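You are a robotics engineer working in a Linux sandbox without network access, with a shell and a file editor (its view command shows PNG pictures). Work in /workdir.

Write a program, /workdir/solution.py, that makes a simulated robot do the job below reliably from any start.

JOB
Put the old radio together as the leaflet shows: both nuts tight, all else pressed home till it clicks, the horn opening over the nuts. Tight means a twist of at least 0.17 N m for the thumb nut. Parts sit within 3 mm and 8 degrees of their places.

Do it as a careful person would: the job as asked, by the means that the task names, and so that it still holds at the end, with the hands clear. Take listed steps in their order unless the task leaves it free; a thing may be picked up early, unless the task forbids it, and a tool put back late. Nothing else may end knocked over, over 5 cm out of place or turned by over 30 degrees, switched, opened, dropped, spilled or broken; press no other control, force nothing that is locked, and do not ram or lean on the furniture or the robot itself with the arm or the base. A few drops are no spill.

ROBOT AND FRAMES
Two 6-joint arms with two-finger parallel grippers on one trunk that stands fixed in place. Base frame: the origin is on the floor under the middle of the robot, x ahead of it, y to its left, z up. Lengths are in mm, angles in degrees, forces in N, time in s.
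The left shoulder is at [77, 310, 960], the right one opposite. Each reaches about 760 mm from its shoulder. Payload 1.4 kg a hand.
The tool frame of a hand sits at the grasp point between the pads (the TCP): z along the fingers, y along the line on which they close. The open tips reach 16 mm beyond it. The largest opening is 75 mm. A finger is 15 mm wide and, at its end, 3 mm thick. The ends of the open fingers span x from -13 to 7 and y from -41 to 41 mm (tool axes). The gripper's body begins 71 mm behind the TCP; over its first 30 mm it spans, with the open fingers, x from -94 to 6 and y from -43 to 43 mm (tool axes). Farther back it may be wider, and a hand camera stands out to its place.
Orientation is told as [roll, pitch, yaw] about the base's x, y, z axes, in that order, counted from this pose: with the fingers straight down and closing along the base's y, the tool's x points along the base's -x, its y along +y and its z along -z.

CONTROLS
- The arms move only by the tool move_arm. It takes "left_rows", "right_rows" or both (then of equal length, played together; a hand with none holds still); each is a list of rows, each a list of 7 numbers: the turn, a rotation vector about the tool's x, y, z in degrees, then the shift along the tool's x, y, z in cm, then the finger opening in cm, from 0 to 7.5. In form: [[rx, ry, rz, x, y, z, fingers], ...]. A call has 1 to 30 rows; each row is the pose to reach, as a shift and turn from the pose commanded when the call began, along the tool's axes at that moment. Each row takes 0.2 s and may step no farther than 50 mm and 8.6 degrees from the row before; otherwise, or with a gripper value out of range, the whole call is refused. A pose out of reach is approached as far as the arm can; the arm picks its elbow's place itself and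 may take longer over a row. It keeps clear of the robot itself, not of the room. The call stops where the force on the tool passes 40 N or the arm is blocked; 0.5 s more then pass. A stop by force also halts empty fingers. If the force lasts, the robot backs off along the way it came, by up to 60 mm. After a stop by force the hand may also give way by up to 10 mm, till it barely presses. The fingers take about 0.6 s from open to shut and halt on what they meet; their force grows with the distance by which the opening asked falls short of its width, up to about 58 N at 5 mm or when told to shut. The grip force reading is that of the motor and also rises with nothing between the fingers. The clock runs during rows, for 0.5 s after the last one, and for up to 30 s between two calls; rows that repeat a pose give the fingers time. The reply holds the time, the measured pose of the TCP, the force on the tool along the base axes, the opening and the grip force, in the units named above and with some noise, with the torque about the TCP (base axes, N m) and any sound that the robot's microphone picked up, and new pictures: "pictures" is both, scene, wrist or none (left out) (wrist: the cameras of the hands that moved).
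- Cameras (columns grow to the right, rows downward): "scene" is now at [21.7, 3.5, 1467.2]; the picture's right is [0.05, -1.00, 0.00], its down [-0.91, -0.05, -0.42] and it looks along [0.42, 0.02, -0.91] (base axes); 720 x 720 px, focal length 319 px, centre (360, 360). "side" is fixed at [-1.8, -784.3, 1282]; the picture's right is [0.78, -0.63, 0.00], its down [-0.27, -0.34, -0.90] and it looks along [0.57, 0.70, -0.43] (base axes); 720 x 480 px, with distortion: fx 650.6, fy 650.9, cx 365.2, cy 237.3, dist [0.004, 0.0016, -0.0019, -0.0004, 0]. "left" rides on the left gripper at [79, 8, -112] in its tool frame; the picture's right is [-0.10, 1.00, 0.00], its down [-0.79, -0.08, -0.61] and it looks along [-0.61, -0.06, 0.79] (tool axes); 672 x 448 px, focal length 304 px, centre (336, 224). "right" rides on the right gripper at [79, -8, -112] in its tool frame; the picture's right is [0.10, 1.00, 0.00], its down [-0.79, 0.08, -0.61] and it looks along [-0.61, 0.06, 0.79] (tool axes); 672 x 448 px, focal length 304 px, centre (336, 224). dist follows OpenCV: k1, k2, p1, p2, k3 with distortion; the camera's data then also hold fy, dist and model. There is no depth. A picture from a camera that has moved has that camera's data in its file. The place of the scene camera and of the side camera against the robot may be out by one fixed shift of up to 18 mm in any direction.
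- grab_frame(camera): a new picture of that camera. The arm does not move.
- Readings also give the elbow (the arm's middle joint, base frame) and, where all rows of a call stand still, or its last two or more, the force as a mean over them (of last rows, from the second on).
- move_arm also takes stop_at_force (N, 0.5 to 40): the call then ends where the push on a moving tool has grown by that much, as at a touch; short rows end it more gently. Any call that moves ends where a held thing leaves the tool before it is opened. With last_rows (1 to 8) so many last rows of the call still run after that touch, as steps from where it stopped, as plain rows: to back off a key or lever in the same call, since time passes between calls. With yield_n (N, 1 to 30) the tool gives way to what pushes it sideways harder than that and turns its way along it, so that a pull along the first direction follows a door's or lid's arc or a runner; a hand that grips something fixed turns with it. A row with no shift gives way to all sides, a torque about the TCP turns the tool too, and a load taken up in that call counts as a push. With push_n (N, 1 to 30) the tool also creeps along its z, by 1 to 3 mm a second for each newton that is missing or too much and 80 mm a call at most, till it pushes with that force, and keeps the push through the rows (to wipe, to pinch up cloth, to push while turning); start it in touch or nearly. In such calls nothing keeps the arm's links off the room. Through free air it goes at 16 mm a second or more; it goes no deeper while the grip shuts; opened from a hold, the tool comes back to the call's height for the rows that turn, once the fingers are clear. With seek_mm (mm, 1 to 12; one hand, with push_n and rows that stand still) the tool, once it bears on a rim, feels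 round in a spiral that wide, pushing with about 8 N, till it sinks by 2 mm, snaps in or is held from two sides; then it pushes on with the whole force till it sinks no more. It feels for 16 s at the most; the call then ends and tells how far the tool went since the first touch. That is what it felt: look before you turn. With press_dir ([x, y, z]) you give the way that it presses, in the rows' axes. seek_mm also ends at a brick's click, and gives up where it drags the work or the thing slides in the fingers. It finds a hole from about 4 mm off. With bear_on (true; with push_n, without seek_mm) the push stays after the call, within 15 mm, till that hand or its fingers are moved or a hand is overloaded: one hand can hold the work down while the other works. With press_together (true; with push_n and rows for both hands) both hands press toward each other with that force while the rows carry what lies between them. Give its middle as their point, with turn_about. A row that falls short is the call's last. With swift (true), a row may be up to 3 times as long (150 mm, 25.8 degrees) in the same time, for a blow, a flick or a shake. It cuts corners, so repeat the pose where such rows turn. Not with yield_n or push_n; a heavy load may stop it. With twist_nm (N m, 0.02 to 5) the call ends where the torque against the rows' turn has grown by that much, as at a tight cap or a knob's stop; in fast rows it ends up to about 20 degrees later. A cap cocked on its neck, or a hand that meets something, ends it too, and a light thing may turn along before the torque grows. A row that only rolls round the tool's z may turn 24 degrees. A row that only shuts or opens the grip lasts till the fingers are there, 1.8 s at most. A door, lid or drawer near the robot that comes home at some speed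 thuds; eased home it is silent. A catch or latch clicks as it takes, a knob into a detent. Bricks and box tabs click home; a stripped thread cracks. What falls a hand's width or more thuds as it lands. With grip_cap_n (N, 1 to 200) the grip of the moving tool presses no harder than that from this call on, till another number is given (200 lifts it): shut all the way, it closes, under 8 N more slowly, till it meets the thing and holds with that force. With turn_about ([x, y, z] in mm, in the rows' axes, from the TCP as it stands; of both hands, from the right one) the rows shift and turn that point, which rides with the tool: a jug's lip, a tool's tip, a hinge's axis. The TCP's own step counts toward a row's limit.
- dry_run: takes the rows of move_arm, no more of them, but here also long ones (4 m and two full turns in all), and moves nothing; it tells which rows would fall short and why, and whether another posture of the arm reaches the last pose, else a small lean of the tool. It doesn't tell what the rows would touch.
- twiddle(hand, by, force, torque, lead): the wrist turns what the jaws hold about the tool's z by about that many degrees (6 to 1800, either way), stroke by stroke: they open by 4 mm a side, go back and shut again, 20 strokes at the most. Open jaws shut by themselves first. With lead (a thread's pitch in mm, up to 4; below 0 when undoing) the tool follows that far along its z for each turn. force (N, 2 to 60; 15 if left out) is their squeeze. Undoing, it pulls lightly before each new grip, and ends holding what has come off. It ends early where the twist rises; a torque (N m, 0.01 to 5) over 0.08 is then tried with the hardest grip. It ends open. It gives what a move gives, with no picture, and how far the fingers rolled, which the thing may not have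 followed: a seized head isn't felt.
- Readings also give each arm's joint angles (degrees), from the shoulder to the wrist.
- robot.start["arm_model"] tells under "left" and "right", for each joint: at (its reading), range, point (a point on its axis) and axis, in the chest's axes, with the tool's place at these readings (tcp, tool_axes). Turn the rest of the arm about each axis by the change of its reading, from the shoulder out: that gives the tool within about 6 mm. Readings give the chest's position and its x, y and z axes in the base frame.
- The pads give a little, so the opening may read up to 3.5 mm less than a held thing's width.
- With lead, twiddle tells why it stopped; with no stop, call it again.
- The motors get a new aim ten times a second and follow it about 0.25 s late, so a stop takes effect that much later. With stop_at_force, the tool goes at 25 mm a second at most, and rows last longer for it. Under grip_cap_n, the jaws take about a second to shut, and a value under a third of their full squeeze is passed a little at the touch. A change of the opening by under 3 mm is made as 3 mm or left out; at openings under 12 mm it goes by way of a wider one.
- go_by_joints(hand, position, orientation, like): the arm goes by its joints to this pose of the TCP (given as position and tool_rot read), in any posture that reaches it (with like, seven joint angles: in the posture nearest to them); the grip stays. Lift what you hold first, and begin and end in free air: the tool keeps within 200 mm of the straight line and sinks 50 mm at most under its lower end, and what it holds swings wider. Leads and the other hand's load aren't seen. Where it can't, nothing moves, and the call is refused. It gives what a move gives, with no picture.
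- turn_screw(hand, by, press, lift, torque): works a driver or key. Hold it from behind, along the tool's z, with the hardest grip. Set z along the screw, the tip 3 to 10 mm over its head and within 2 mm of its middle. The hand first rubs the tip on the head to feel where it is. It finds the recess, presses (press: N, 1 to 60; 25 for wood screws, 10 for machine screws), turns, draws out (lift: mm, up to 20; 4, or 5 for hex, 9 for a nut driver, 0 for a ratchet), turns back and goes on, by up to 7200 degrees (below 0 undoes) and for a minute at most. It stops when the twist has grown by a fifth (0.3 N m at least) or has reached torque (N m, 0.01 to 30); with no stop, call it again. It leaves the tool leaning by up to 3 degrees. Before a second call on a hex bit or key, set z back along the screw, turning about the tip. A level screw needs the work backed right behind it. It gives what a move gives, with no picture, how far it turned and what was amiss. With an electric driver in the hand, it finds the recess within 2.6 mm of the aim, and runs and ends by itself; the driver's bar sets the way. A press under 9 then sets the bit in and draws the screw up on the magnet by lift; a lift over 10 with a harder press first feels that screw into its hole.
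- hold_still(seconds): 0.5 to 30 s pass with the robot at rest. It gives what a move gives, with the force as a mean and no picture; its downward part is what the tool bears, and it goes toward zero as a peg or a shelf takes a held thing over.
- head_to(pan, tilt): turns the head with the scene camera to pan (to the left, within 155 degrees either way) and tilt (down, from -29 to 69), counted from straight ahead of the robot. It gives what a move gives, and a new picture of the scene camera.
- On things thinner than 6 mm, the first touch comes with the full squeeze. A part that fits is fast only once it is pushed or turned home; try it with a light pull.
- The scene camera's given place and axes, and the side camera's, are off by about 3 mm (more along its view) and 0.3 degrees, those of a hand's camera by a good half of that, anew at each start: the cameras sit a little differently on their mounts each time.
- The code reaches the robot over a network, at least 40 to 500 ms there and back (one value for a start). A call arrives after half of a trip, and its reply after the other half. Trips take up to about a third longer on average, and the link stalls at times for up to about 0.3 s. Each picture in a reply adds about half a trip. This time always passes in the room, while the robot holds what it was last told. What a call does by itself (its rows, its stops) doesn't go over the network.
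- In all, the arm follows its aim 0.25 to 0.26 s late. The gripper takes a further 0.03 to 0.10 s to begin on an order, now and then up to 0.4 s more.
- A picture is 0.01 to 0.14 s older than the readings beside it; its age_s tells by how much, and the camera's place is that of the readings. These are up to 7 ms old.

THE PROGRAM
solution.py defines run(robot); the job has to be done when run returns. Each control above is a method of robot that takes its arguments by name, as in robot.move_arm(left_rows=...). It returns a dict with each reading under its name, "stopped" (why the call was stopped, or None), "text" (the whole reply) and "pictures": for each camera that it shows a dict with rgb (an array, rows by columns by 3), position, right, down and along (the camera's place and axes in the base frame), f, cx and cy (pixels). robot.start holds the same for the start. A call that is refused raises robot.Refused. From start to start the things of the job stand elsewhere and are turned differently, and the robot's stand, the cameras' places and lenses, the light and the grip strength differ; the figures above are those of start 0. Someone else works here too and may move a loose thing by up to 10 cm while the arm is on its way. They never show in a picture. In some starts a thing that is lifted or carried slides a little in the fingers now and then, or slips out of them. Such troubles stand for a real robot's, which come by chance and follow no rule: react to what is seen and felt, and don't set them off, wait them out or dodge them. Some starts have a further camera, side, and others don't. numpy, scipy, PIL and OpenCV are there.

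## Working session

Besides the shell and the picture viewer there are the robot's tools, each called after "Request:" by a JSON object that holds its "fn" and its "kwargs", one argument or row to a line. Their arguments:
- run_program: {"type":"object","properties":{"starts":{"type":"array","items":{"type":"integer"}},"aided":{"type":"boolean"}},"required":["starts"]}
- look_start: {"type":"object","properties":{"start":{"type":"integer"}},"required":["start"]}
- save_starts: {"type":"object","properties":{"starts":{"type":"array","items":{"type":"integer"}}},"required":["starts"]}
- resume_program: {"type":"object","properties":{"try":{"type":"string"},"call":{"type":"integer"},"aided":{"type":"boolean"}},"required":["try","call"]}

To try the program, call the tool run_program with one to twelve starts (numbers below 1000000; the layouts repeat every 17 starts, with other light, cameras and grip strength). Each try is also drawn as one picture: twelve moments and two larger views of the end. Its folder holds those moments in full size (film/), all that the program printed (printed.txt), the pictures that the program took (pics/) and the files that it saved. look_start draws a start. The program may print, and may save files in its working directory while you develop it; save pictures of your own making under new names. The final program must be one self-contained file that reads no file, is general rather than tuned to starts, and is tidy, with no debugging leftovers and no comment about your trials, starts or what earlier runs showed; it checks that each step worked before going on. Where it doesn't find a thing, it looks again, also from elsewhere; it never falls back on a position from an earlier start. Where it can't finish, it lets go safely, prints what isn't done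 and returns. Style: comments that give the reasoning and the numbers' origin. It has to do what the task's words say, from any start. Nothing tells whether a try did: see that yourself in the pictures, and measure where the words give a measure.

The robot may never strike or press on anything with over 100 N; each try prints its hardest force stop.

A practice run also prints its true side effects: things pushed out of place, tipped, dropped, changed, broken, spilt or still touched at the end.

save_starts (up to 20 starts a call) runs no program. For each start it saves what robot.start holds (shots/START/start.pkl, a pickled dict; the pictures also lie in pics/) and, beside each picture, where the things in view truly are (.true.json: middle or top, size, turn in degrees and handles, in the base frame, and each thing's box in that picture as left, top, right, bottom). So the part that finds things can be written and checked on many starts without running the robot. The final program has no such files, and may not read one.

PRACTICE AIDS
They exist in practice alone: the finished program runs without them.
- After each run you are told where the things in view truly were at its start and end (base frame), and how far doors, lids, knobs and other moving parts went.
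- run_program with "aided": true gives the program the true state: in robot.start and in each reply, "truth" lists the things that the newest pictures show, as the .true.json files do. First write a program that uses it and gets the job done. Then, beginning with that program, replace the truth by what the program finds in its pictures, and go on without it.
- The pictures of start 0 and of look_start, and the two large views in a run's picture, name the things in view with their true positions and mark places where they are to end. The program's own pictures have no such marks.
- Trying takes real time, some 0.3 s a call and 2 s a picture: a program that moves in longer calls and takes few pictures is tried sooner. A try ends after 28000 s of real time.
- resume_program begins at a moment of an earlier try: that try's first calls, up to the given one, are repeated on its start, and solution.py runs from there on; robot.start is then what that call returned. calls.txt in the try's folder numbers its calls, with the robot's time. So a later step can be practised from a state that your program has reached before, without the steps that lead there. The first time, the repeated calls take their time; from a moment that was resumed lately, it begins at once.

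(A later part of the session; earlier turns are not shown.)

```bash
cd /workdir; cat src/d_arm.py
```

```text
# ---------------------------------------------------------------------------------------------
# The arms. Joints: swing, shoulder, elbow, wrist pitch, wrist yaw, roll. The lengths and
# ranges are those of robot.start["arm_model"].
# ---------------------------------------------------------------------------------------------

UPPER_ARM, FOREARM, WRIST, HAND = 264.0, np.array([245.0, 0, 60]), 74.0, np.array([44, 0, 166.3])
FINGERS_DOWN = np.diag([-1.0, 1, -1, 1])
STRETCHED = np.degrees(np.arctan2(FOREARM[2], FOREARM[0]))
# Besides the ranges: the elbow grows sluggish within 12 degrees of straight, and near a wrist
# yaw of 90 the pitch and the roll fall into one line.
JOINTS_LOW = np.array([-100, -86, STRETCHED + 12, -88, -78, -118])
JOINTS_HIGH = np.array([100, 116, 170, 88, 78, 118])
# How far each joint's friction lets the command stand off before it follows, in degrees.
JOINT_PLAY = np.array([0.05, 0.18, 0.18, 0.2, 0.24, 0.18])
# The joints as springs, in N m per degree: the turn of the command that a measured push takes.
STIFFNESS = np.radians([290, 290, 280, 10.5, 10.5, 10.5])


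class Setback(Exception):
    """A step went wrong in a way that another try may mend."""


class Mishap(Setback):
    """A setback that comes by chance, and so says little against the way that was tried."""


def about(axis, degrees):
    """turn() for one of the three axes, quick on large stacks."""
    i, j = (axis + 1) % 3, (axis + 2) % 3
    T = np.zeros(np.shape(degrees) + (4, 4))
    T[..., axis, axis] = T[..., 3, 3] = 1
    T[..., i, i] = T[..., j, j] = np.cos(np.radians(degrees))
    T[..., j, i] = np.sin(np.radians(degrees))
    T[..., i, j] = -T[..., j, i]
    return T


def finger_section(z):
    """A finger is a wedge: its extent along the tool's x, and its thickness, at this z."""
    return -1 - 0.85 * (16 - z), 7.0, np.interp(z, [-49, -18, 16], [25, 6, 3])


def hand_balls():
    """Balls that fill the shut hand and its camera: x, y, z in the tool's frame, the radius,
    and the share of the opening by which each moves along y."""
    balls = []
    for z in (14.5, 11, 7, 2, -4, -11, -18, -27, -38, -50, -62):
        back, front, thick = finger_section(z)
        r = thick / 2
        for x in spaced(back + r, front - r, max(4, (16 - z) / 3)):
            balls += [(x, side * r, z, r, side / 2) for side in (-1, 1)]
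    balls += [(-88, side * 12, -64, 12, side / 2) for side in (-1, 1)]
    balls += [(x, y, -83, 19, 0) for x, y in grid((-76, -54, -32, -10), (-25, 0, 25))]
    balls += [(x, y, z, 9, 0) for x, y, z in grid((-87, 1), (-36, 36), (-72, -94))]
    balls += [(-44, 0, -120, 38, 0), (-44, 0, -166, 50, 0), (10, 0, -130, 14, 0),
              (35, 0, -128, 14, 0), (60, 0, -125, 16, 0), (85, 0, -120, 29, 0)]
    return np.array(balls, float)


HAND_BALLS = hand_balls()


def hand_at(gap):
    return HAND_BALLS[:, :3] + np.multiply.outer(gap, np.outer(HAND_BALLS[:, 4], Y))


def hand_hulls(gap):
    """Convex pieces, in the tool's frame, of what the hand hides from its own camera."""
    def section(z, side):
        back, front, thick = finger_section(z)
        return grid((back, front), side * (gap / 2 + np.array([0, thick])), [z])

    return [grid((-94, 8), (-45, 45), (-66, -110))] + [
        np.vstack([section(z, side) for z in zs])
        for side in (-1, 1) for zs in ((16, -18), (-18, -49, -71))]


class Arm:
    """One arm. Joint angles are as the motors read them; tool poses are the calibrated ones."""

    def __init__(self, robot, name):
        self.robot, self.name, self.side = robot, name, 1 if name == "left" else -1
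        self.base = np.array([60, 300 * self.side, 960.0])
        self.parked = np.array([55 * self.side, 0, 90, 80, 0, 0.0])
        self.reply, self.gap = robot.start, 75.0
        # The joint angles last aimed at, and the command that was given for them.
        self.aim = self.command = self.q
        # Where the camera is meant to sit, from the task's figures.
        s = self.side
        axes = np.array([[-0.098 * s, 0.9952, 0], [-0.7868, -0.0773 * s, -0.6124],
                         [-0.6094, -0.0603 * s, 0.7906]]).T
        self.mount = rigid(pose(axes, (79, 7.7 * s, -112.3)))
        # Calibrated: joint offsets (6), the base's shift, the camera's shift and its turn.
        self.errors = np.zeros(15)
        # The table's colour in this camera; the thing in the hand, its pose in the tool as it was
        # taken or has slid to, and that pose as last seen.
        self.wood = self.held = self.anchor = self.grip = None
        # The poses of part and tool when it was taken, and the sounds since they were last asked.
        self.taken, self.heard = None, ""

    def links(self, q, errors=None):
        """The frames of the elbow, the wrist's pitch joint and the tool."""
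        errors = self.errors if errors is None else errors
        q = np.moveaxis(q + errors[:6], -1, 0)
        elbow = (shift(self.base + errors[6:9]) @ about(2, q[0]) @ shift(20 * X) @ about(1, q[1])
                 @ shift(UPPER_ARM * Z) @ about(1, q[2] - 90))
        wrist = elbow @ shift(FOREARM) @ about(1, q[3] - 90)
        return elbow, wrist, (wrist @ shift(-WRIST * Z) @ about(0, q[4]) @ FINGERS_DOWN
                              @ about(2, q[5]) @ shift(HAND))

    def tool(self, q=None, errors=None):
        return self.links(self.q if q is None else q, errors)[2]

    def camera(self, q, errors=None):
        errors = self.errors if errors is None else errors
        return self.tool(q, errors) @ shift(errors[9:12]) @ self.mount @ turn(errors[12:])

    def joints(self, T, errors=None):
        """The joint angles for tool poses; the elbow comes out near 0 for those out of reach."""
        errors = self.errors if errors is None else errors
        centre, x, z = carry(T, -HAND) - self.base - errors[6:9], T[..., :3, 0], T[..., :3, 2]
        swung = np.arctan2(centre[..., 1], centre[..., 0])
        out = np.stack([np.cos(swung), np.sin(swung), 0 * swung], -1)
        left = np.cross(Z, out)
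        yaw = (z * left).sum(-1)
        along = unit(z - left * yaw[..., None])
        ahead = (along * out).sum(-1)
        r, h = (centre * out).sum(-1) - 20 - WRIST * ahead, centre[..., 2] - WRIST * along[..., 2]
        fore = np.linalg.norm(FOREARM)
        cos = (r * r + h * h - UPPER_ARM ** 2 - fore ** 2) / (2 * UPPER_ARM * fore)
        bend = np.arccos(np.clip(cos, -1, 1))
        shoulder = np.arctan2(r, h) - np.arctan2(fore * np.sin(bend), UPPER_ARM + fore * np.cos(bend))
        elbow = bend + np.radians(STRETCHED)
        pitch = np.arctan2(-along[..., 2], ahead) - shoulder - elbow + np.pi / 2
        x0 = np.cross(left, along)
        roll = np.arctan2((x * np.cross(z, x0)).sum(-1), (x * x0).sum(-1))
        return np.degrees(np.stack([swung, shoulder, elbow * (cos < 1), pitch,
                                    np.arcsin(np.clip(yaw, -1, 1)), roll], -1)) - errors[:6]

    def slack(self, q):
        """Degrees left to the nearest end of a range, as the joint reads and as it stands."""
        off = self.errors[:6]
        return np.minimum(q + np.minimum(off, 0) - JOINTS_LOW,
                          JOINTS_HIGH - q - np.maximum(off, 0)).min(-1)

    def balls(self, q, gap, loaded=False):
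        """Centres and radii of balls round hand, wrist, forearm and, if loaded, the held part."""
        elbow, wrist, tool = self.links(q)
        groups = [(carry(tool, hand_at(gap)), HAND_BALLS[:, 3]),
                  (carry(wrist, [(0, 0, 0), (45, 0, -30), (50, 0, -74)]), [55, 38, 38]),
                  (carry(elbow, [(110, 0, 60), (175, 0, 60)]), [48, 48])]
        if loaded:
            points = carry(self.grip, self.held.kind.shape.sparse)
            groups.append((carry(tool, points), np.ones(len(points))))
        return np.concatenate([g[0] for g in groups], -2), np.concatenate([g[1] for g in groups])

    @property
    def q(self):
        """The joints' readings, by way of the tool's pose, which is given more finely."""
        rot = Rotation.from_euler("xyz", self.reply[self.name + "_tool_rot"], degrees=True)
        read = pose(rot.as_matrix(), self.reply[self.name + "_position"]) @ FINGERS_DOWN
        return self.joints(read, np.zeros(15))

    @property
    def opening(self):
        return self.reply[self.name + "_finger_gap"]

    @property
    def torque(self):
        return np.array(self.reply[self.name + "_wrist_torque"])

    @property
    def away(self):
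        return np.abs(self.q - self.parked).max() < 3

    @property
    def part(self):
        """The held part's pose."""
        return self.tool() @ self.grip

    @property
    def loaded(self):
        """No grip is narrower than 11 mm, and the pads give by 3.5 mm at most."""
        return self.held is not None and self.opening > 6

    def mind_load(self):
        if self.held and not self.loaded:
            raise Mishap("it slipped out of the fingers")

    def play(self, commands, gaps=None, **options):
        """Gives the joints these commands, a row each. Tells whether the call ran through."""
        read = self.tool(np.vstack([self.command, commands]), np.zeros(15))
        moves = inv(read[0]) @ read[1:]
        gaps = np.clip(np.broadcast_to(self.gap if gaps is None else gaps, len(moves)), 0, 75)
        rows = np.c_[turn_of(moves), moves[:, :3, 3] / 10, gaps / 10]
        try:
            self.reply = self.robot.move_arm(**{self.name + "_rows": rows.tolist()}, **options)
        except self.robot.Refused as refusal:
            self.aim = self.q
            raise Setback(f"a move was refused ({refusal})")
        self.gap, self.command = gaps[-1], commands[-1]
        self.heard += str(self.reply.get("heard", ""))
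        # A stop, or a row out of reach, makes the measured pose the commanded one.
        if self.reply["stopped"] or "is now the measured" in self.reply["text"]:
            self.aim = self.command = self.q
        return not self.reply["stopped"]

    def led(self, path):
        """The commands that take the joints along a path: each leads its joint by its play."""
        lead, leads = np.clip(self.command - self.aim, -JOINT_PLAY, JOINT_PLAY), []
        for step in np.diff(np.vstack([self.aim, path]), axis=0):
            lead = np.clip(lead + 6 * step, -JOINT_PLAY, JOINT_PLAY)
            leads.append(lead)
        return path + leads

    def follow(self, path, free=True, **options):
        """Goes through these joint angles, a row each; `free` if it ends touching nothing."""
        # After a push the command may be more than a row away from where the joints stand.
        rows = int(self.effort(np.array([self.command, path[0]]))[0]) + 1
        path = np.vstack([np.linspace(self.command, path[0], rows + 1)[1:], path[1:]])
        for first in range(0, len(path), 30):
            some = path[first:first + 30]
            commands, self.aim = self.led(some), some[-1]
            if not self.play(commands, **options):
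                return False
        if free:
            # What is still missing is sag. Booking the command as if it had been meant for where
            # the arm has got to makes up for that from here on.
            self.aim, self.command = self.q, self.command + self.q - self.aim
        return True

    def effort(self, path):
        """Each step in rows. One may take 50 mm and 8.6 degrees, less some room for the lead."""
        tools = self.tool(path)
        return np.max([np.linalg.norm(np.diff(tools[:, :3, 3], axis=0), axis=1) / 44,
                       np.linalg.norm(turn_of(inv(tools[:-1]) @ tools[1:]), axis=1) / 7.2,
                       np.abs(np.diff(path, axis=0)).max(1) / 8], 0)

    def paced(self, path, speed):
        """Rows along a closely sampled path that ease in and out, at a share of the top speed."""
        done = np.r_[0, np.cumsum(self.effort(path) / speed + 1e-9)]
        steps = np.r_[0.5, np.ones(max(0, int(np.ceil(done[-1] - 1.3)))), 0.6, 0.2, 0]
        marks = np.cumsum(steps) / steps.sum() * done[-1]
        return np.array([np.interp(marks, done, column) for column in path.T]).T

    def travel(self, path, speed=1.0, **options):
        return self.follow(self.paced(np.vstack([self.command, path]), speed), **options)

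    def reaching(self, tools):
        """The joint angles for a row of tool poses that starts nearby."""
        path = self.joints(tools)
        # The soft ends of the ranges lie some degrees inside the real ones.
        if self.slack(path).min() < min(-3, self.slack(self.q) - 1):
            raise Setback("the way is out of reach")
        return path

    def straight(self, *poses, speed=0.3, **options):
        ends = (self.tool(),) + poses
        tools = np.concatenate([line(A, B, 4, 2) for A, B in zip(ends, poses)])
        return self.travel(self.reaching(tools), speed, **options)

    def wound(self, q, force, point=(0, 0, 0)):
        """The command that pushes with this force (N, a vector) while the joints stand at q.

        A plain move downward would fold the soft wrist and shove the part sideways. So each joint
        is wound up by just the torque that the force, through `point` of the tool, asks of it.
        """
        tools = self.tool(q[..., None, :] + np.vstack([np.zeros(6), 0.01 * np.eye(6)]))
        work = (carry(tools, point) * force[..., None, :]).sum(-1) / 1000
        return q + (work[..., 1:] - work[..., :1]) / np.radians(0.01) / STIFFNESS

    @property
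    def thrust(self):
        """The way to push: down, or toward the horn's plug, as the horn would swivel otherwise."""
        return unit(self.part[:3, 3] - self.tool()[:3, 3]) if self.held.kind is HORN else -Z

    def bear(self, T, force):
        """Aims the held part at the pose T nearby and pushes it down."""
        self.aim = self.joints(T @ inv(self.grip))
        wound = np.clip(self.wound(self.aim, force * self.thrust, self.grip[:3, 3]),
                        JOINTS_LOW - (0, 0, 8, 0, 0, 0), JOINTS_HIGH)
        return self.play(self.paced(np.linspace(self.command, wound, 10), 0.5))

    @property
    def strained(self):
        """The tool's pose under a push: the gears give by 7 % of the lag, which no reading shows."""
        return self.tool(self.q - 0.07 * (self.command - self.q))

    def couple(self, force):
        """The torque on the held part beyond that of this push. Readings are good to 0.15 N m."""
        lever = (self.part[:3, 3] - self.tool()[:3, 3]) / 1000
        torque = self.torque + np.cross(lever, force * self.thrust)
        return torque - np.clip(torque, -0.15, 0.15)

    def fingers(self, gap, **options):
        self.play(np.tile(self.command, (2, 1)), gap, **options)

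    def picture(self):
        return self.robot.grab_frame(camera=self.name)["pictures"][self.name]
```

```bash
cd /workdir; sed -n 868,945p runs/025_start59/log.txt | cut -c1-260
```

```text
1434.0 STEP 10 blue coil
1440.3 survey #341 cabinet [533.7  15.5 811. ] [ 0.  0. -0.] []
1443.8    look 616
1444.1    loose #342 0.85 789.51 1.00 [413.7 298.8 745.6] z [0.01, -0.01, 1.0]
1444.3    loose #343 0.86 784.97 0.80 [415.  298.1 743.3] z [0.0, 0.02, 1.0]
1444.4    loose #344 0.80 319.35 1.00 [329.4 231.8 754.3] z [0.13, 0.99, -0.02]
1444.6    loose #345 0.79 320.63 0.90 [329.3 231.9 754.2] z [0.13, 0.99, -0.02]
1444.7    loose #346 0.65 281.57 0.90 [300.7 245.5 754.7] z [0.69, 0.72, -0.03]
1444.8    loose #347 0.63 273.83 0.90 [364.9 324.5 754.7] z [-0.57, -0.82, -0.02]
1444.9    loose #348 0.63 265.89 0.90 [286.2 295.4 754.9] z [0.97, -0.25, -0.02]
1444.9    loose #349 0.65 320.70 0.45 [386.3 275.3 754.5] z [-0.99, 0.14, -0.02]
1445.0    loose #350 0.66 311.30 0.46 [386.7 285.  754.9] z [-1.0, -0.05, -0.02]
1445.2    loose #351 0.27 94.32 0.75 [378.6 308.6 759.7] z [-0.85, -0.47, 0.25]
1445.3    loose #352 0.26 94.22 0.75 [288.2 259.6 759.7] z [0.82, 0.51, 0.25]
1445.4    loose #353 0.75 338.13 0.80 [329.7 230.5 749.9] z [0.15, 0.99, -0.04]
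1445.5    loose #354 0.76 336.98 0.80 [329.6 230.9 751.6] z [0.14, 0.99, -0.04]
1445.6    loose #355 0.68 289.87 0.80 [297.4 249.  750.2] z [0.78, 0.63, -0.03]
1445.6    loose #356 0.62 294.12 0.80 [368.1 321.3 747.1] z [-0.62, -0.79, 0.04]
1446.7 PLAN blue coil L grip 144 at [-9.4  2.6 58.3] z [0.87, -0.17, -0.47] cost 14.0 take 3.3 put 10.6 final
1450.1    look 618
1450.2    loose #357 0.68 [329.9 233.3 752.7] z [0.12, 0.99, -0.02]
1450.3    loose #358 0.69 [329.3 233.4 752.6] z [0.14, 0.99, -0.02]
1450.4    loose #359 0.71 [329.4 233.3 753.4] z [0.13, 0.99, -0.04]
1450.4   take blue coil [-2.1 -0.7  0.8] [ 0.1  0.2 -0. ]
1451.7   at grip blue coil [-0.   0.6  4.5] [ 0.3 -0.5  0.5]
1452.4   at grip blue coil [-0.9  0.   2.8] [ 0.  -0.4  0.4]
1452.8   call 621 STOPPED stopped in row 1 (left hand): the force on the tool passed its limit at 40 N (the readings are from after the stop); the commanded pose is now the measured one
1452.8   gripped left gap 57.0 blue coil 51
1453.3   SETBACK the fingers did not close on it as they should
1459.4 survey #360 cabinet [533.7  15.5 811. ] [ 0.  0. -0.] []
1462.7    look 627
1462.9    loose #361 0.87 696.53 1.00 [413.8 298.5 746. ] z [0.02, -0.01, 1.0]
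1463.0    loose #362 0.76 344.12 1.00 [331.7 224.6 752.4] z [0.13, 0.99, -0.02]
1463.2    loose #363 0.77 337.74 0.90 [331.7 225.4 754.8] z [0.12, 0.99, -0.02]
1463.3    loose #364 0.66 284.27 0.90 [295.5 247.6 755.7] z [0.83, 0.56, -0.03]
1463.4    loose #365 0.63 283.50 0.90 [287.6 284.5 755.1] z [0.99, -0.16, -0.02]
1463.6    loose #366 0.58 276.69 0.90 [366.6 318.5 754.9] z [-0.56, -0.83, -0.01]
1463.7    loose #367 0.74 312.16 0.45 [389.1 275.4 754.8] z [-1.0, 0.01, -0.02]
1463.8    loose #368 0.77 317.87 0.45 [388.6 269.4 754.9] z [-0.99, 0.13, -0.02]
1463.9    loose #369 0.24 104.72 0.67 [387.7 288.2 759.7] z [-0.95, -0.19, 0.25]
1464.0    loose #370 0.23 94.70 0.75 [285.3 285.  759.5] z [0.97, -0.05, 0.25]
1464.1    loose #371 0.77 347.86 0.80 [331.7 224.4 752.7] z [0.13, 0.99, -0.04]
1464.2    loose #372 0.75 346.91 0.80 [331.8 224.5 752.7] z [0.13, 0.99, -0.04]
1464.3    loose #373 0.63 295.04 0.80 [298.  243.4 750.6] z [0.79, 0.61, -0.01]
1464.4    loose #374 0.63 286.94 0.80 [289.5 290.3 750.7] z [0.95, -0.3, -0.0]
1465.9    loose #375 0.76 341.63 1.00 [331.6 223.9 751. ] z [0.13, 0.99, -0.04]
1466.0    loose #376 0.75 344.86 0.70 [331.8 224.4 752.6] z [0.13, 0.99, -0.04]
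1466.1    loose #377 0.68 318.44 0.93 [388.2 284.5 749.9] z [-0.98, -0.19, 0.01]
1466.2    loose #378 0.68 319.53 0.67 [387.8 285.9 749.8] z [-0.97, -0.22, 0.01]
1466.3    loose #379 0.62 283.38 1.00 [289.6 290.7 751.1] z [0.95, -0.31, 0.0]
1466.4    loose #380 0.63 290.00 0.70 [289.5 289.9 750. ] z [0.95, -0.3, 0.01]
1466.5    loose #381 0.67 308.51 0.92 [388.7 267.8 749.6] z [-0.99, 0.13, 0.01]
1466.5    loose #382 0.67 319.83 0.65 [388.7 269.1 749.6] z [-0.99, 0.11, 0.02]
1466.6    loose #383 0.68 297.09 1.00 [388.6 281.9 748.9] z [-0.99, -0.15, 0.02]
1466.7    loose #384 0.70 321.44 0.58 [389.  278.3 750.7] z [-1.0, -0.07, -0.0]
1466.8    loose #385 0.55 285.46 1.00 [367.7 316.4 748.4] z [-0.58, -0.81, 0.05]
1466.9    loose #386 0.55 290.68 0.70 [367.8 316.6 749.8] z [-0.58, -0.81, 0.04]
1467.9 PLAN blue coil L grip 144 at [-9.4  2.6 58.3] z [0.87, -0.17, -0.47] cost 17.4 take 3.7 put 10.6 final
1472.7    look 629
1472.8    loose #387 0.66 [332.5 226.3 752.6] z [0.12, 0.99, -0.02]
1472.9    loose #388 0.69 [332.  226.4 753.2] z [0.12, 0.99, -0.03]
1473.0    loose #389 0.69 [331.8 226.4 753.3] z [0.13, 0.99, -0.03]
1473.0   take blue coil [-1.3 -0.5 -1. ] [ 0.4  0.1 -0.5]
1474.8   at grip blue coil [ 0.  -0.8  3.7] [-0.  -0.2  0.2]
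1475.9   at grip blue coil [-1.1 -0.9  2. ] [ 0.3 -0.7  0.5]
1476.5   call 632 STOPPED stopped in row 1 (left hand): the force on the tool passed its limit at 40 N (the readings are from after the stop); the commanded pose is now the measured one
1476.5   gripped left gap 61.2 blue coil 51
1477.0   SETBACK the fingers did not close on it as they should
1486.1 survey #390 cabinet [533.7  15.5 811. ] [ 0.  0. -0.] []
1490.1    look 638
1490.3    loose #391 0.85 751.54 1.00 [414.1 299.5 744.9] z [0.01, -0.01, 1.0]
1490.4    loose #392 0.37 644.67 0.80 [420.4 303.  731.6] z [0.04, -0.34, 0.94]
1490.6    loose #393 0.82 358.63 1.00 [332.9 220.3 752.6] z [0.14, 0.99, -0.03]
1490.8    loose #394 0.82 332.34 0.90 [332.5 220.8 754.4] z [0.14, 0.99, -0.02]
1490.9    loose #395 0.68 291.45 0.90 [314.8 226.7 754.5] z [0.48, 0.87, -0.02]
1491.0    loose #396 0.66 281.11 0.90 [368.  313.7 754.7] z [-0.56, -0.83, -0.02]
1491.1    loose #397 0.63 253.78 0.90 [288.6 276.4 754.7] z [0.99, -0.1, -0.02]
1491.2    loose #398 0.63 323.03 0.45 [390.1 263.5 754.3] z [-0.99, 0.15, -0.02]
```

```bash
cd /workdir; sed -n 1040,1190p runs/025_start49/log.txt | cut -c1-240
```

```text
1743.6    loose #491 0.73 563.41 0.80 [ 570.3 -317.6  740.2] z [0.0, 0.01, 1.0]
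1755.1 PLAN horn R grip 32 at [-33.7   0.  148.7] z [0.5, -0.0, -0.87] cost 25.3 take 1.4 put 1.4 spare
1762.8    look 647
1763.0    loose #492 0.87 [ 572.7 -317.   742.3] z [-0.01, 0.0, 1.0]
1763.0   take horn [-3.1  1.6  2.3] [0.4 0.1 0.1]
1764.4   at grip horn [-1.1 -0.6 -0.1] [ 0.2  0.1 -0.2]
1765.4   gripped right gap 22.4 horn 22.50
1768.3    look 651
1768.4    held #493 0.95 361.40 [ 569.3 -316.5  774.1] z [-0.0, 0.01, 1.0]
1771.8    look 653
1772.0    held #494 0.96 421.26 [ 454.1 -240.8  780.7] z [-0.0, 0.01, 1.0]
1774.6   laid right gap 22.4 [-5.9  5.   2.7] [ 0.2  0.5 -0.3] [ 0.3 -0.3  0.7 -0.7 -0.  -0.1]
1779.7    look 658
1780.0    loose #495 0.75 564.65 1.00 [ 450.3 -240.3  742.4] z [-0.0, 0.01, 1.0]
1780.2    loose #496 0.11 -176.79 0.90 [ 341.3 -288.5  788.4] z [0.9, 0.44, 0.0]
1780.3    loose #497 0.06 -194.78 0.90 [ 366.2 -310.8  786.1] z [0.81, 0.58, 0.0]
1780.4    loose #498 0.12 -204.61 0.16 [ 478.7 -206.9  788.6] z [-0.71, -0.7, 0.0]
1780.6    loose #499 0.07 -212.25 0.23 [ 449.7 -179.1  788.4] z [-0.52, -0.85, -0.01]
1780.8    loose #500 0.14 82.59 0.90 [ 399.3 -249.7  788.8] z [0.98, 0.22, -0.0]
1780.9    loose #501 0.14 -334.63 0.90 [ 613.3 -230.3  787.8] z [-0.98, 0.2, 0.01]
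1781.1    loose #502 0.74 552.15 0.90 [ 449.9 -240.2  742.6] z [-0.0, 0.01, 1.0]
1781.3    loose #503 0.17 -29.73 0.90 [ 456.6 -237.7  744.7] z [0.01, 0.03, 1.0]
1781.4    loose #504 0.27 231.91 0.90 [ 456.4 -228.1  744.6] z [0.0, -0.02, 1.0]
1781.6    loose #505 0.33 43.55 0.90 [ 448.6 -240.3  744.9] z [-0.0, -0.01, 1.0]
1781.7    loose #506 0.52 421.84 0.90 [ 449.7 -240.6  743.3] z [-0.0, 0.02, 1.0]
1781.9    loose #507 0.20 40.16 0.90 [ 451.5 -239.6  745.8] z [0.0, 0.0, 1.0]
1782.1    loose #508 0.05 -208.63 0.90 [ 356.8 -303.3  764. ] z [0.8, 0.56, 0.24]
1782.3    loose #509 0.09 -221.66 0.90 [ 374.4 -305.5  765.8] z [0.71, 0.67, 0.23]
1782.4    loose #510 0.08 -131.17 0.14 [ 454.2 -194.1  764.9] z [-0.64, -0.73, 0.23]
1782.5    loose #511 0.14 -156.27 0.20 [ 461.1 -194.4  764.4] z [-0.71, -0.66, 0.23]
1782.7    loose #512 0.16 69.58 0.90 [ 410.1 -249.8  763.3] z [0.89, 0.38, 0.26]
1782.8    loose #513 0.08 -352.99 0.90 [ 606.2 -289.3  768.7] z [-0.82, 0.54, 0.2]
1783.1    loose #514 0.07 -179.87 0.75 [ 371.6 -367.7  764.9] z [0.44, 0.89, 0.07]
1783.2    loose #515 0.08 -196.68 0.75 [ 377.2 -366.2  765.2] z [0.44, 0.9, 0.06]
1783.5    loose #516 0.07 -149.97 0.75 [ 337.5 -320.9  764.4] z [0.91, 0.4, 0.07]
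1783.7    loose #517 0.08 -151.91 0.75 [ 335.  -323.2  765.2] z [0.91, 0.41, 0.07]
1783.8    loose #518 0.77 635.11 0.80 [ 450.9 -240.1  741.3] z [0.01, 0.01, 1.0]
1784.0    loose #519 0.75 639.30 0.80 [ 450.8 -240.2  741.3] z [0.01, 0.01, 1.0]
1784.1    loose #520 0.74 629.22 0.80 [ 451.2 -240.   740.6] z [0.01, 0.01, 1.0]
1784.2    loose #521 0.76 613.50 0.80 [ 450.9 -240.1  741. ] z [0.01, 0.01, 1.0]
1784.3 PLAN horn R grip 196 at [ 0.   0.2 46.8] z [-0.0, -0.77, -0.64] cost 6.7 take 2.0 put 4.7 final
1789.4    look 660
1789.6    loose #522 0.82 [ 449.9 -237.5  746.2] z [0.01, 0.02, 1.0]
1789.6   take horn [ 1.1 -1.1 -4.7] [-0.   0.2 -0.8]
1791.4   at grip horn [-0.3  0.1 -0.5] [-0.2  0.2  0. ]
1792.6   gripped right gap 14.0 horn 14.00
1796.1    look 664
1796.2    held #523 0.25 355.27 [ 450.7 -240.   780.9] z [0.0, 0.02, 1.0]
1796.4    held #524 0.12 529.68 [ 431.4 -252.5  724.1] z [0.53, 0.03, 0.84]
1798.8   call 665 STOPPED stopped in row 3 (right hand): the held thing left the tool; the commanded pose is now the measured one
1798.8   SETBACK it slipped out of the fingers
1807.5 survey #525 cabinet [543.6  64.8 809.4] [ 0.   0.  -0.6] []
1811.6    look 670
1811.8    loose #526 0.72 815.91 1.00 [ 552.  -349.7  762.4] z [-0.51, -0.86, 0.1]
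1811.9    loose #527 0.14 128.03 0.90 [ 519.6 -359.4  786. ] z [-0.18, -0.98, 0.01]
1812.1    loose #528 0.17 50.36 0.90 [ 616.3 -377.8  789.5] z [-0.6, -0.8, -0.01]
1812.2    loose #529 0.10 -107.70 0.90 [ 351.7 -445.   787.2] z [0.97, -0.22, 0.01]
1812.3    loose #530 0.13 -75.38 0.90 [ 383.4 -461.8  787.8] z [0.97, -0.24, 0.0]
1812.4    loose #531 0.22 -96.91 0.90 [ 444.1 -593.   787.5] z [0.39, 0.92, 0.0]
1812.6    loose #532 0.11 18.67 0.90 [ 636.8 -451.5  786.9] z [-0.99, -0.15, 0.01]
1812.8    loose #533 0.13 -74.88 0.18 [ 507.7 -483.   746.2] z [-0.01, 0.01, 1.0]
1812.9    loose #534 0.16 -89.33 0.16 [ 509.2 -483.8  745.2] z [-0.01, 0.0, 1.0]
1813.0    loose #535 0.10 -156.02 0.15 [ 517.6 -483.3  745.7] z [0.01, 0.0, 1.0]
1813.1    loose #536 0.20 -128.65 0.48 [ 498.4 -496.8  745.5] z [0.01, 0.01, 1.0]
1813.3    loose #537 0.08 -345.75 0.90 [ 554.9 -429.4  745.6] z [-0.01, 0.02, 1.0]
1813.4    loose #538 0.10 -352.53 0.90 [ 552.2 -428.6  745.5] z [-0.0, 0.02, 1.0]
1813.6    loose #539 0.22 235.16 0.90 [ 541.6 -345.9  763.1] z [-0.21, -0.95, 0.24]
1813.7    loose #540 0.14 17.57 0.90 [ 359.4 -440.7  763.4] z [0.92, -0.3, 0.25]
1813.8    loose #541 0.17 130.26 0.90 [ 557.1 -344.6  762.3] z [-0.31, -0.92, 0.26]
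1813.9    loose #542 0.13 -28.93 0.90 [ 360.7 -445.8  764.3] z [0.93, -0.27, 0.23]
1814.0    loose #543 0.16 -182.33 0.90 [ 444.9 -590.   763.6] z [0.33, 0.91, 0.24]
1814.1    loose #544 0.18 32.75 0.90 [ 635.9 -460.3  764.7] z [-0.97, -0.11, 0.23]
1814.3    loose #545 0.25 234.01 0.90 [ 549.  -348.4  762.7] z [-0.33, -0.94, 0.09]
1814.4    loose #546 0.14 -110.13 0.90 [ 363.4 -407.7  764.9] z [0.94, -0.33, 0.07]
1814.6    loose #547 0.20 178.51 0.90 [ 623.9 -484.4  765.3] z [-0.99, -0.15, 0.06]
1814.7    loose #548 0.17 69.36 0.90 [ 619.1 -474.5  763.9] z [-0.98, -0.19, 0.09]
1814.8    loose #549 0.08 -133.21 0.90 [ 345.8 -439.1  764.5] z [0.98, -0.19, 0.08]
1814.9    loose #550 0.22 0.25 0.90 [ 545.9 -561.8  764.4] z [-0.46, 0.88, 0.07]
1815.1    loose #551 0.73 811.36 0.90 [ 552.4 -349.3  762. ] z [-0.5, -0.86, 0.09]
1815.2    loose #552 0.73 809.65 0.90 [ 552.3 -349.2  762.1] z [-0.5, -0.86, 0.09]
1815.3    loose #553 0.14 -18.26 0.90 [ 405.3 -429.   764.7] z [0.89, -0.44, 0.07]
1815.4    loose #554 0.15 56.62 0.90 [ 613.3 -464.1  764.7] z [-0.98, -0.17, 0.07]
1815.5    loose #555 0.13 -55.72 0.90 [ 395.9 -461.7  764.1] z [0.97, -0.22, 0.09]
1815.7    loose #556 0.12 -388.01 0.90 [ 508.3 -588.6  764.4] z [0.03, 1.0, 0.08]
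1815.8    loose #557 0.81 848.73 0.80 [ 554.3 -348.4  760.1] z [-0.5, -0.86, 0.09]
1815.9    loose #558 0.81 818.15 0.80 [ 554.5 -348.3  759.9] z [-0.5, -0.86, 0.09]
1816.0    loose #559 0.81 833.59 0.80 [ 554.5 -348.3  759.9] z [-0.5, -0.86, 0.09]
1816.1    loose #560 0.26 356.47 0.80 [ 549.2 -342.1  757.4] z [-0.01, -1.0, -0.03]
1825.3 PLAN horn R grip 197 at [ 0.   0.7 46.7] z [-0.0, -0.87, -0.5] cost 10.2 take 4.6 put 5.2 final
1834.3    look 672
1834.5    loose #561 0.87 [ 555.6 -350.5  761.4] z [-0.5, -0.86, 0.09]
1834.5   take horn [ 0.3 -2.7  3. ] [-0.1 -0.5  0. ]
1836.1   at grip horn [0.6 2.8 2.4] [-0.1  0.2  0.4]
1837.1   at grip horn [ 0.2 -1.  -0.3] [-0.  -0.1 -0.2]
1838.2   gripped right gap 14.0 horn 14.00
1841.8    look 677
1842.0    held #562 0.35 193.93 [ 554.1 -350.2  791.7] z [-0.49, -0.87, 0.1]
1842.2    held #563 0.87 346.52 [ 553.6 -348.6  793.7] z [-0.46, -0.88, 0.09]
1842.2   slid [-1.4  1.6 -0.9] [1.6 2.7 0.8]
1853.7    look 681
1853.8   posts 400 7.11 [[-273.8514467298901, -77.80469592878852, 214.8716578850773], [-177.76916882125568, 232.9718615512599, 206.44631099095545]] [1. 1.] [2. 2.]
1861.2    look 683
1861.3    socket #564 0.90 [545.1  62.5 810. ] z [0.0, 0.0, 1.0]
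1866.3    look 685
1866.4    socket #565 0.98 [546.2  64.  810. ] z [0.0, 0.0, 1.0]
1867.1    horn #566 0.78 [585.9 -63.3 821.3] z [-0.07, 0.06, 1.0]
1867.1    horn #567 0.76 [585.9 -63.3 821.3] z [-0.07, 0.06, 1.0]
1867.2    horn #568 0.84 [585.9 -63.2 821.5] z [-0.07, 0.06, 1.0]
1867.2    horn #569 0.94 [585.9 -63.2 821.5] z [-0.07, 0.06, 1.0]
1867.2   line up right gap 14.0 [-3.5  5.6  9.1] [3.3 4.2 0. ] [0. 0. 0.] [-0.   0.   0.6]
1871.9    look 687
1872.0    socket #570 0.98 [546.3  63.8 809.8] z [0.0, 0.0, 1.0]
1876.9    look 689
1877.6    socket #571 0.90 [545.2  62.3 810.3] z [-0.0, 0.0, 1.0]
1878.2    horn #572 0.76 [579.6 -56.1 811.7] z [0.01, 0.0, 1.0]
1878.2    horn #573 0.73 [579.6 -56.1 811.7] z [0.01, 0.0, 1.0]
1878.3    horn #574 0.76 [579.7 -56.  811.6] z [0.01, 0.0, 1.0]
1878.3    horn #575 0.63 [579.7 -56.  811.6] z [0.01, 0.0, 1.0]
1878.3   line up right gap 14.0 [ 2.6 -1.7 -0.8] [ 0.2 -0.6  0. ] [0. 0. 0.] [0.  0.  0.9]
1878.3   lined up: tilt 62 eye [ -0.4 -57.6 179.9] gap 14.0
1878.3 STATE lined11 call 689
1882.4     dip [0. 0.] -> [-0.  -0.5 -8.8] turn [-0.1  0.   0.1] F [1.0, 0.2, -0.5] T [-0.04, 0.04, 0.0] lag [-0.1 -0.   0.6 -0.8  0.4  0.1] 
1884.8     light [0. 0.] -> [ -0.3   0.6 -10.4] turn [ 0.3 -0.3 -0. ] F [6.4, -1.1, 1.5] T [-0.23, -0.01, -0.05] lag [-0.1  0.7 -0.7  1.6 -2.4 -0.3] 
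1886.5    look 692
1886.6    socket #576 0.89 [545.4  61.4 810.7] z [0.0, -0.0, 1.0]
1894.7    look 694
1894.8    socket #577 0.98 [545.8  64.2 808.8] z [0.01, 0.0, 1.0]
1895.4    horn #578 0.79 [581.7 -57.3 800.9] z [-0.01, -0.0, 1.0]
1895.5    horn #579 0.66 [581.7 -57.3 800.9] z [-0.01, -0.0, 1.0]
1895.5    horn #580 0.47 [581.9 -57.2 801.2] z [-0.01, -0.0, 1.0]
1895.5    horn #581 0.77 [581.9 -57.2 801.2] z [-0.01, -0.0, 1.0]
1895.5   seen [-0.4  0.5 -8.2]
1900.0     push (5,) -> [-0.7 -0.1  1.1] turn [-0.1  0.2  0.1] F [-6.2, 0.4, 7.4] T [-0.34, 0.03, -0.04] lag [ 0.   0.6  0.4  0.5 -4.3  0.2] 
1903.0     push (7,) -> [-0.2 -0.3 -0.5] turn [-0.1  0.1 -0. ] F [-6.2, 0.8, 9.8] T [-0.34, -0.04, -0.06] lag [ 0.   0.7  0.3  1.5 -6.   0. ] 
1905.9     push (9,) -> [-0.9 -0.3 -0.9] turn [ 0.1  0.  -0.1] F [5.9, -0.1, 9.6] T [-0.29, 0.08, 0.04] lag [ 0.   1.2 -0.4  2.9 -8.  -0.3] 
1908.8     push (11,) -> [-1.4 -0.3 -1.9] turn [-0.4  0.1  0.1] F [3.3, -0.7, 12.4] T [-0.38, 0.1, 0.02] lag [-0.1  1.3  0.1  2.5 -9.2  0.2] 
1911.7     push (13,) -> [-1.2 -1.5 -3.1] turn [-0.3  0.3  0.1] F [3.9, -0.6, 15.2] T [-0.34, 0.08, -0.02] lag [ -0.    1.4  -0.    3.1 -11.2   0.2] 
1914.9     push (15,) -> [-1.4 -1.8 -3.6] turn [-0.7  0.7  0.4] F [1.1, 0.1, 15.5] T [0.0, 0.03, -0.06] lag [ -0.    1.3   1.2   2.  -12.6   0.8] 
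1917.7     push (17,) -> [-2.1 -1.3 -4.6] turn [-0.8  0.8  0.2] F [-3.1, -0.7, 19.1] T [-0.05, -0.01, -0.01] lag [ -0.2   1.8   0.3   3.4 -14.3   0.3] 
1920.8     push (19,) -> [-1.9 -2.6 -6. ] turn [-1.   0.9  0.3] F [-3.9, 0.2, 19.5] T [0.07, -0.16, -0.24] lag [ -0.1   1.9   0.5   3.5 -15.9   0.6] snap
1927.2     push (0,) -> [-0.8  1.5  2.7] turn [ 0.7 -0.5  0.3] F [-7.2, -0.3, -1.4] T [0.14, -0.1, 0.04] lag [-0.1  0.3 -0.5  0.5 -0.7  0.3] snap
1931.6    look 707
1931.7    socket #582 0.99 [544.1  64.  807.2] z [0.0, 0.0, 1.0]
1931.7    seated #583 0.76 [583.2 -58.2 796.7] z [0.0, -0.0, 1.0]
1931.7 FITTED horn rel [-0.1 -0.1  1. ] [-0.2 -0.2  1.4] truth []
1931.7 STATE done11 call 707
1931.7 RESULT 11 True
1941.2 survey #584 cabinet [543.6  64.8 809.4] [ 0.   0.  -0.6] []
```

```bash
cd /workdir; sed -n 945,1003p runs/025_start59/log.txt | grep -v loose | cut -c1-240; ls runs/025_start59/o | grep -E "^0(344|357|359|389)"; cat dev/mont.py
```

```text
1493.1 PLAN blue coil L grip 144 at [-9.4  2.6 58.3] z [0.87, -0.17, -0.47] cost 21.2 take 4.6 put 10.6 final
1497.4    look 640
1497.7   take blue coil [-1.1  0.1 -1. ] [-0.   0.1 -0.3]
1499.5   at grip blue coil [-1.2 -1.3  3.4] [ 0.  -0.6  0.6]
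1500.6   at grip blue coil [-0.7  1.   3.1] [ 0.1 -0.4  0.2]
1501.9   gripped left gap 48.5 blue coil 51
1504.5    look 645
1504.6    held #409 0.69 304.73 [337.5 208.6 780.7] z [0.16, 0.99, 0.02]
1504.6    held #410 0.67 298.98 [338.6 208.3 781. ] z [0.13, 0.99, 0.02]
1504.6    held #411 0.62 286.18 [336.2 208.7 780.9] z [0.18, 0.98, 0.02]
1504.7    held #412 0.56 262.14 [343.8 207.8 781.4] z [0.03, 1.0, 0.01]
1504.7    held #413 0.54 261.10 [330.8 209.9 782. ] z [0.29, 0.96, 0.01]
1504.8    held #414 0.80 311.57 [337.8 208.3 782.8] z [0.15, 0.99, -0.02]
1511.5    look 647
1511.7    held #415 0.40 62.59 [490.6 101.2 816.7] z [-0.05, -0.0, 1.0]
1511.7    held #416 0.69 70.47 [487.3 104.6 816.1] z [0.01, -0.05, 1.0]
1511.8    held #417 0.69 68.06 [495.  105.4 816.6] z [-0.14, -0.06, 0.99]
1511.8    held #418 0.64 72.38 [485.5 104.4 816.1] z [0.05, -0.04, 1.0]
1511.9    held #419 0.76 67.64 [498.3 105.1 817.2] z [-0.2, -0.06, 0.98]
1512.0    held #420 0.92 82.05 [488.2 103.2 815.6] z [-0.0, 0.06, 1.0]
1512.0   slid [ 1.4  1.  -0.4] [ 1.  -5.8  3.1]
1512.0    socket #421 0.87 [529.1  13.2 811.6] z [0.0, 0.01, 1.0]
1512.0   line up left gap 48.5 [ 2.7 -0.5  1.5] [ 0.2 -2.9  2.7] [ 1.6 -3.   0.1] [-0.1 -0.3 -1. ]
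1515.3    look 649
1515.4    held #422 0.93 82.87 [490.5 104.6 815.4] z [-0.0, -0.0, 1.0]
1516.0    socket #423 0.85 [529.7  13.  812.2] z [0.0, 0.0, 1.0]
1516.0   line up left gap 48.5 [0.9 1.6 0.4] [ 0.3  0.2 -1.4] [ 2.  -2.8  1.1] [-0.1 -0.1 -0.8]
1516.0   lined up: tilt 59 eye [ 15.  152.2  71.3] gap 48.5
1516.0 STATE lined10 call 649
1520.5     dip [0. 0.] -> [-0.6 -2.1 -5.9] turn [-1.   0.2  0.5] F [-0.7, -0.8, 1.0] T [-0.09, 0.04, 0.04] lag [-0.1  0.8 -1.   0.7  0.8  0.4] 
1522.5     light [0. 0.] -> [ -0.1  -1.9 -11.8] turn [-0.1 -0.1  0.3] F [7.4, 0.0, 2.3] T [0.0, -0.06, 0.0] lag [-0.1  0.5 -0.6  0.3  1.8  0.6] 
1523.5    look 652
1524.1    socket #424 0.86 [530.2  13.4 811.2] z [-0.0, 0.0, 1.0]
1524.1   seen [ -0.5  -2.2 -10.6]
1527.2     push (5,) -> [ 0.9  2.1 -1.8] turn [ 0.3 -0.3  0.3] F [-6.2, -0.7, 4.8] T [-0.13, -0.01, 0.01] lag [-0.2  0.9 -0.9  0.2  3.2  0.9] 
1529.4     push (7,) -> [ 1.2  2.1 -2.6] turn [ 0.6 -0.5  0.2] F [5.0, -0.1, 9.3] T [0.01, -0.02, -0.01] lag [-0.1  1.  -0.7 -0.3  4.3  1. ] 
1531.4     push (9,) -> [ 0.7  1.7 -3.3] turn [ 0.7 -0.4  0. ] F [5.2, 0.8, 11.3] T [0.03, -0.03, -0.07] lag [-0.1  0.9 -0.1 -1.2  5.7  0.8] 
1533.3     push (11,) -> [ 0.9  2.3 -3.9] turn [ 0.8 -0.4  0.2] F [1.9, 0.7, 12.5] T [-0.05, -0.01, -0.01] lag [-0.2  1.2 -0.4 -1.2  7.   1.3] 
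1535.5     push (13,) -> [ 1.   2.3 -5.2] turn [ 1.1 -0.3  0.1] F [-3.3, 0.1, 13.1] T [-0.22, 0.06, -0.1] lag [-0.1  1.   0.2 -2.   8.2  1.4] snap
1540.1     push (0,) -> [ 0.2  1.  -0.5] turn [ 0.1 -0.   0.1] F [-1.6, -0.8, -1.5] T [-0.19, 0.04, -0.05] lag [-0.1  0.2 -0.3  0.3 -0.1  0.2] snap
1542.7    look 662
1543.5    socket #425 0.86 [530.9  15.9 811.1] z [0.0, 0.0, 1.0]
1543.5    seated #426 0.18 [490.2 105.6 799.3] z [-0.02, -0.07, 1.0]
1543.5 FITTED blue coil rel [ 2.5  0.9 -0.2] [ 1.   4.2 -6.3] truth []
1543.5 STATE done10 call 662
1543.5 RESULT 10 True
1543.5 STEP 11 horn
1551.5 survey #427 cabinet [533.7  15.5 811. ] [ 0.  0. -0.] []
0344_loose.jpg
0357_loose.jpg
0359_loose.jpg
0389_loose.jpg
import sys,cv2,numpy as np
# usage: mont.py out cols scale rot180 crop(x0,y0,x1,y1|-) files...
out,cols,sc,rot,crop=sys.argv[1],int(sys.argv[2]),float(sys.argv[3]),int(sys.argv[4]),sys.argv[5]
ims=[]
for f in sys.argv[6:]:
    im=cv2.imread(f)
    if crop!='-':
        x0,y0,x1,y1=map(int,crop.split(','));im=im[y0:y1,x0:x1]
    if rot: im=im[::-1,::-1]
    im=cv2.resize(im,None,fx=sc,fy=sc,interpolation=cv2.INTER_CUBIC if sc>1 else cv2.INTER_AREA)
    cv2.putText(im,f.split('/')[-1][:-4],(3,12),0,0.45,(0,255,255),1)
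    ims.append(im)
H=max(i.shape[0] for i in ims);W=max(i.shape[1] for i in ims)
ims=[cv2.copyMakeBorder(i,0,H-i.shape[0],0,W-i.shape[1],0) for i in ims]
while len(ims)%cols: ims.append(ims[0]*0)
cv2.imwrite(out,np.vstack([np.hstack(ims[i:i+cols]) for i in range(0,len(ims),cols)]))
```

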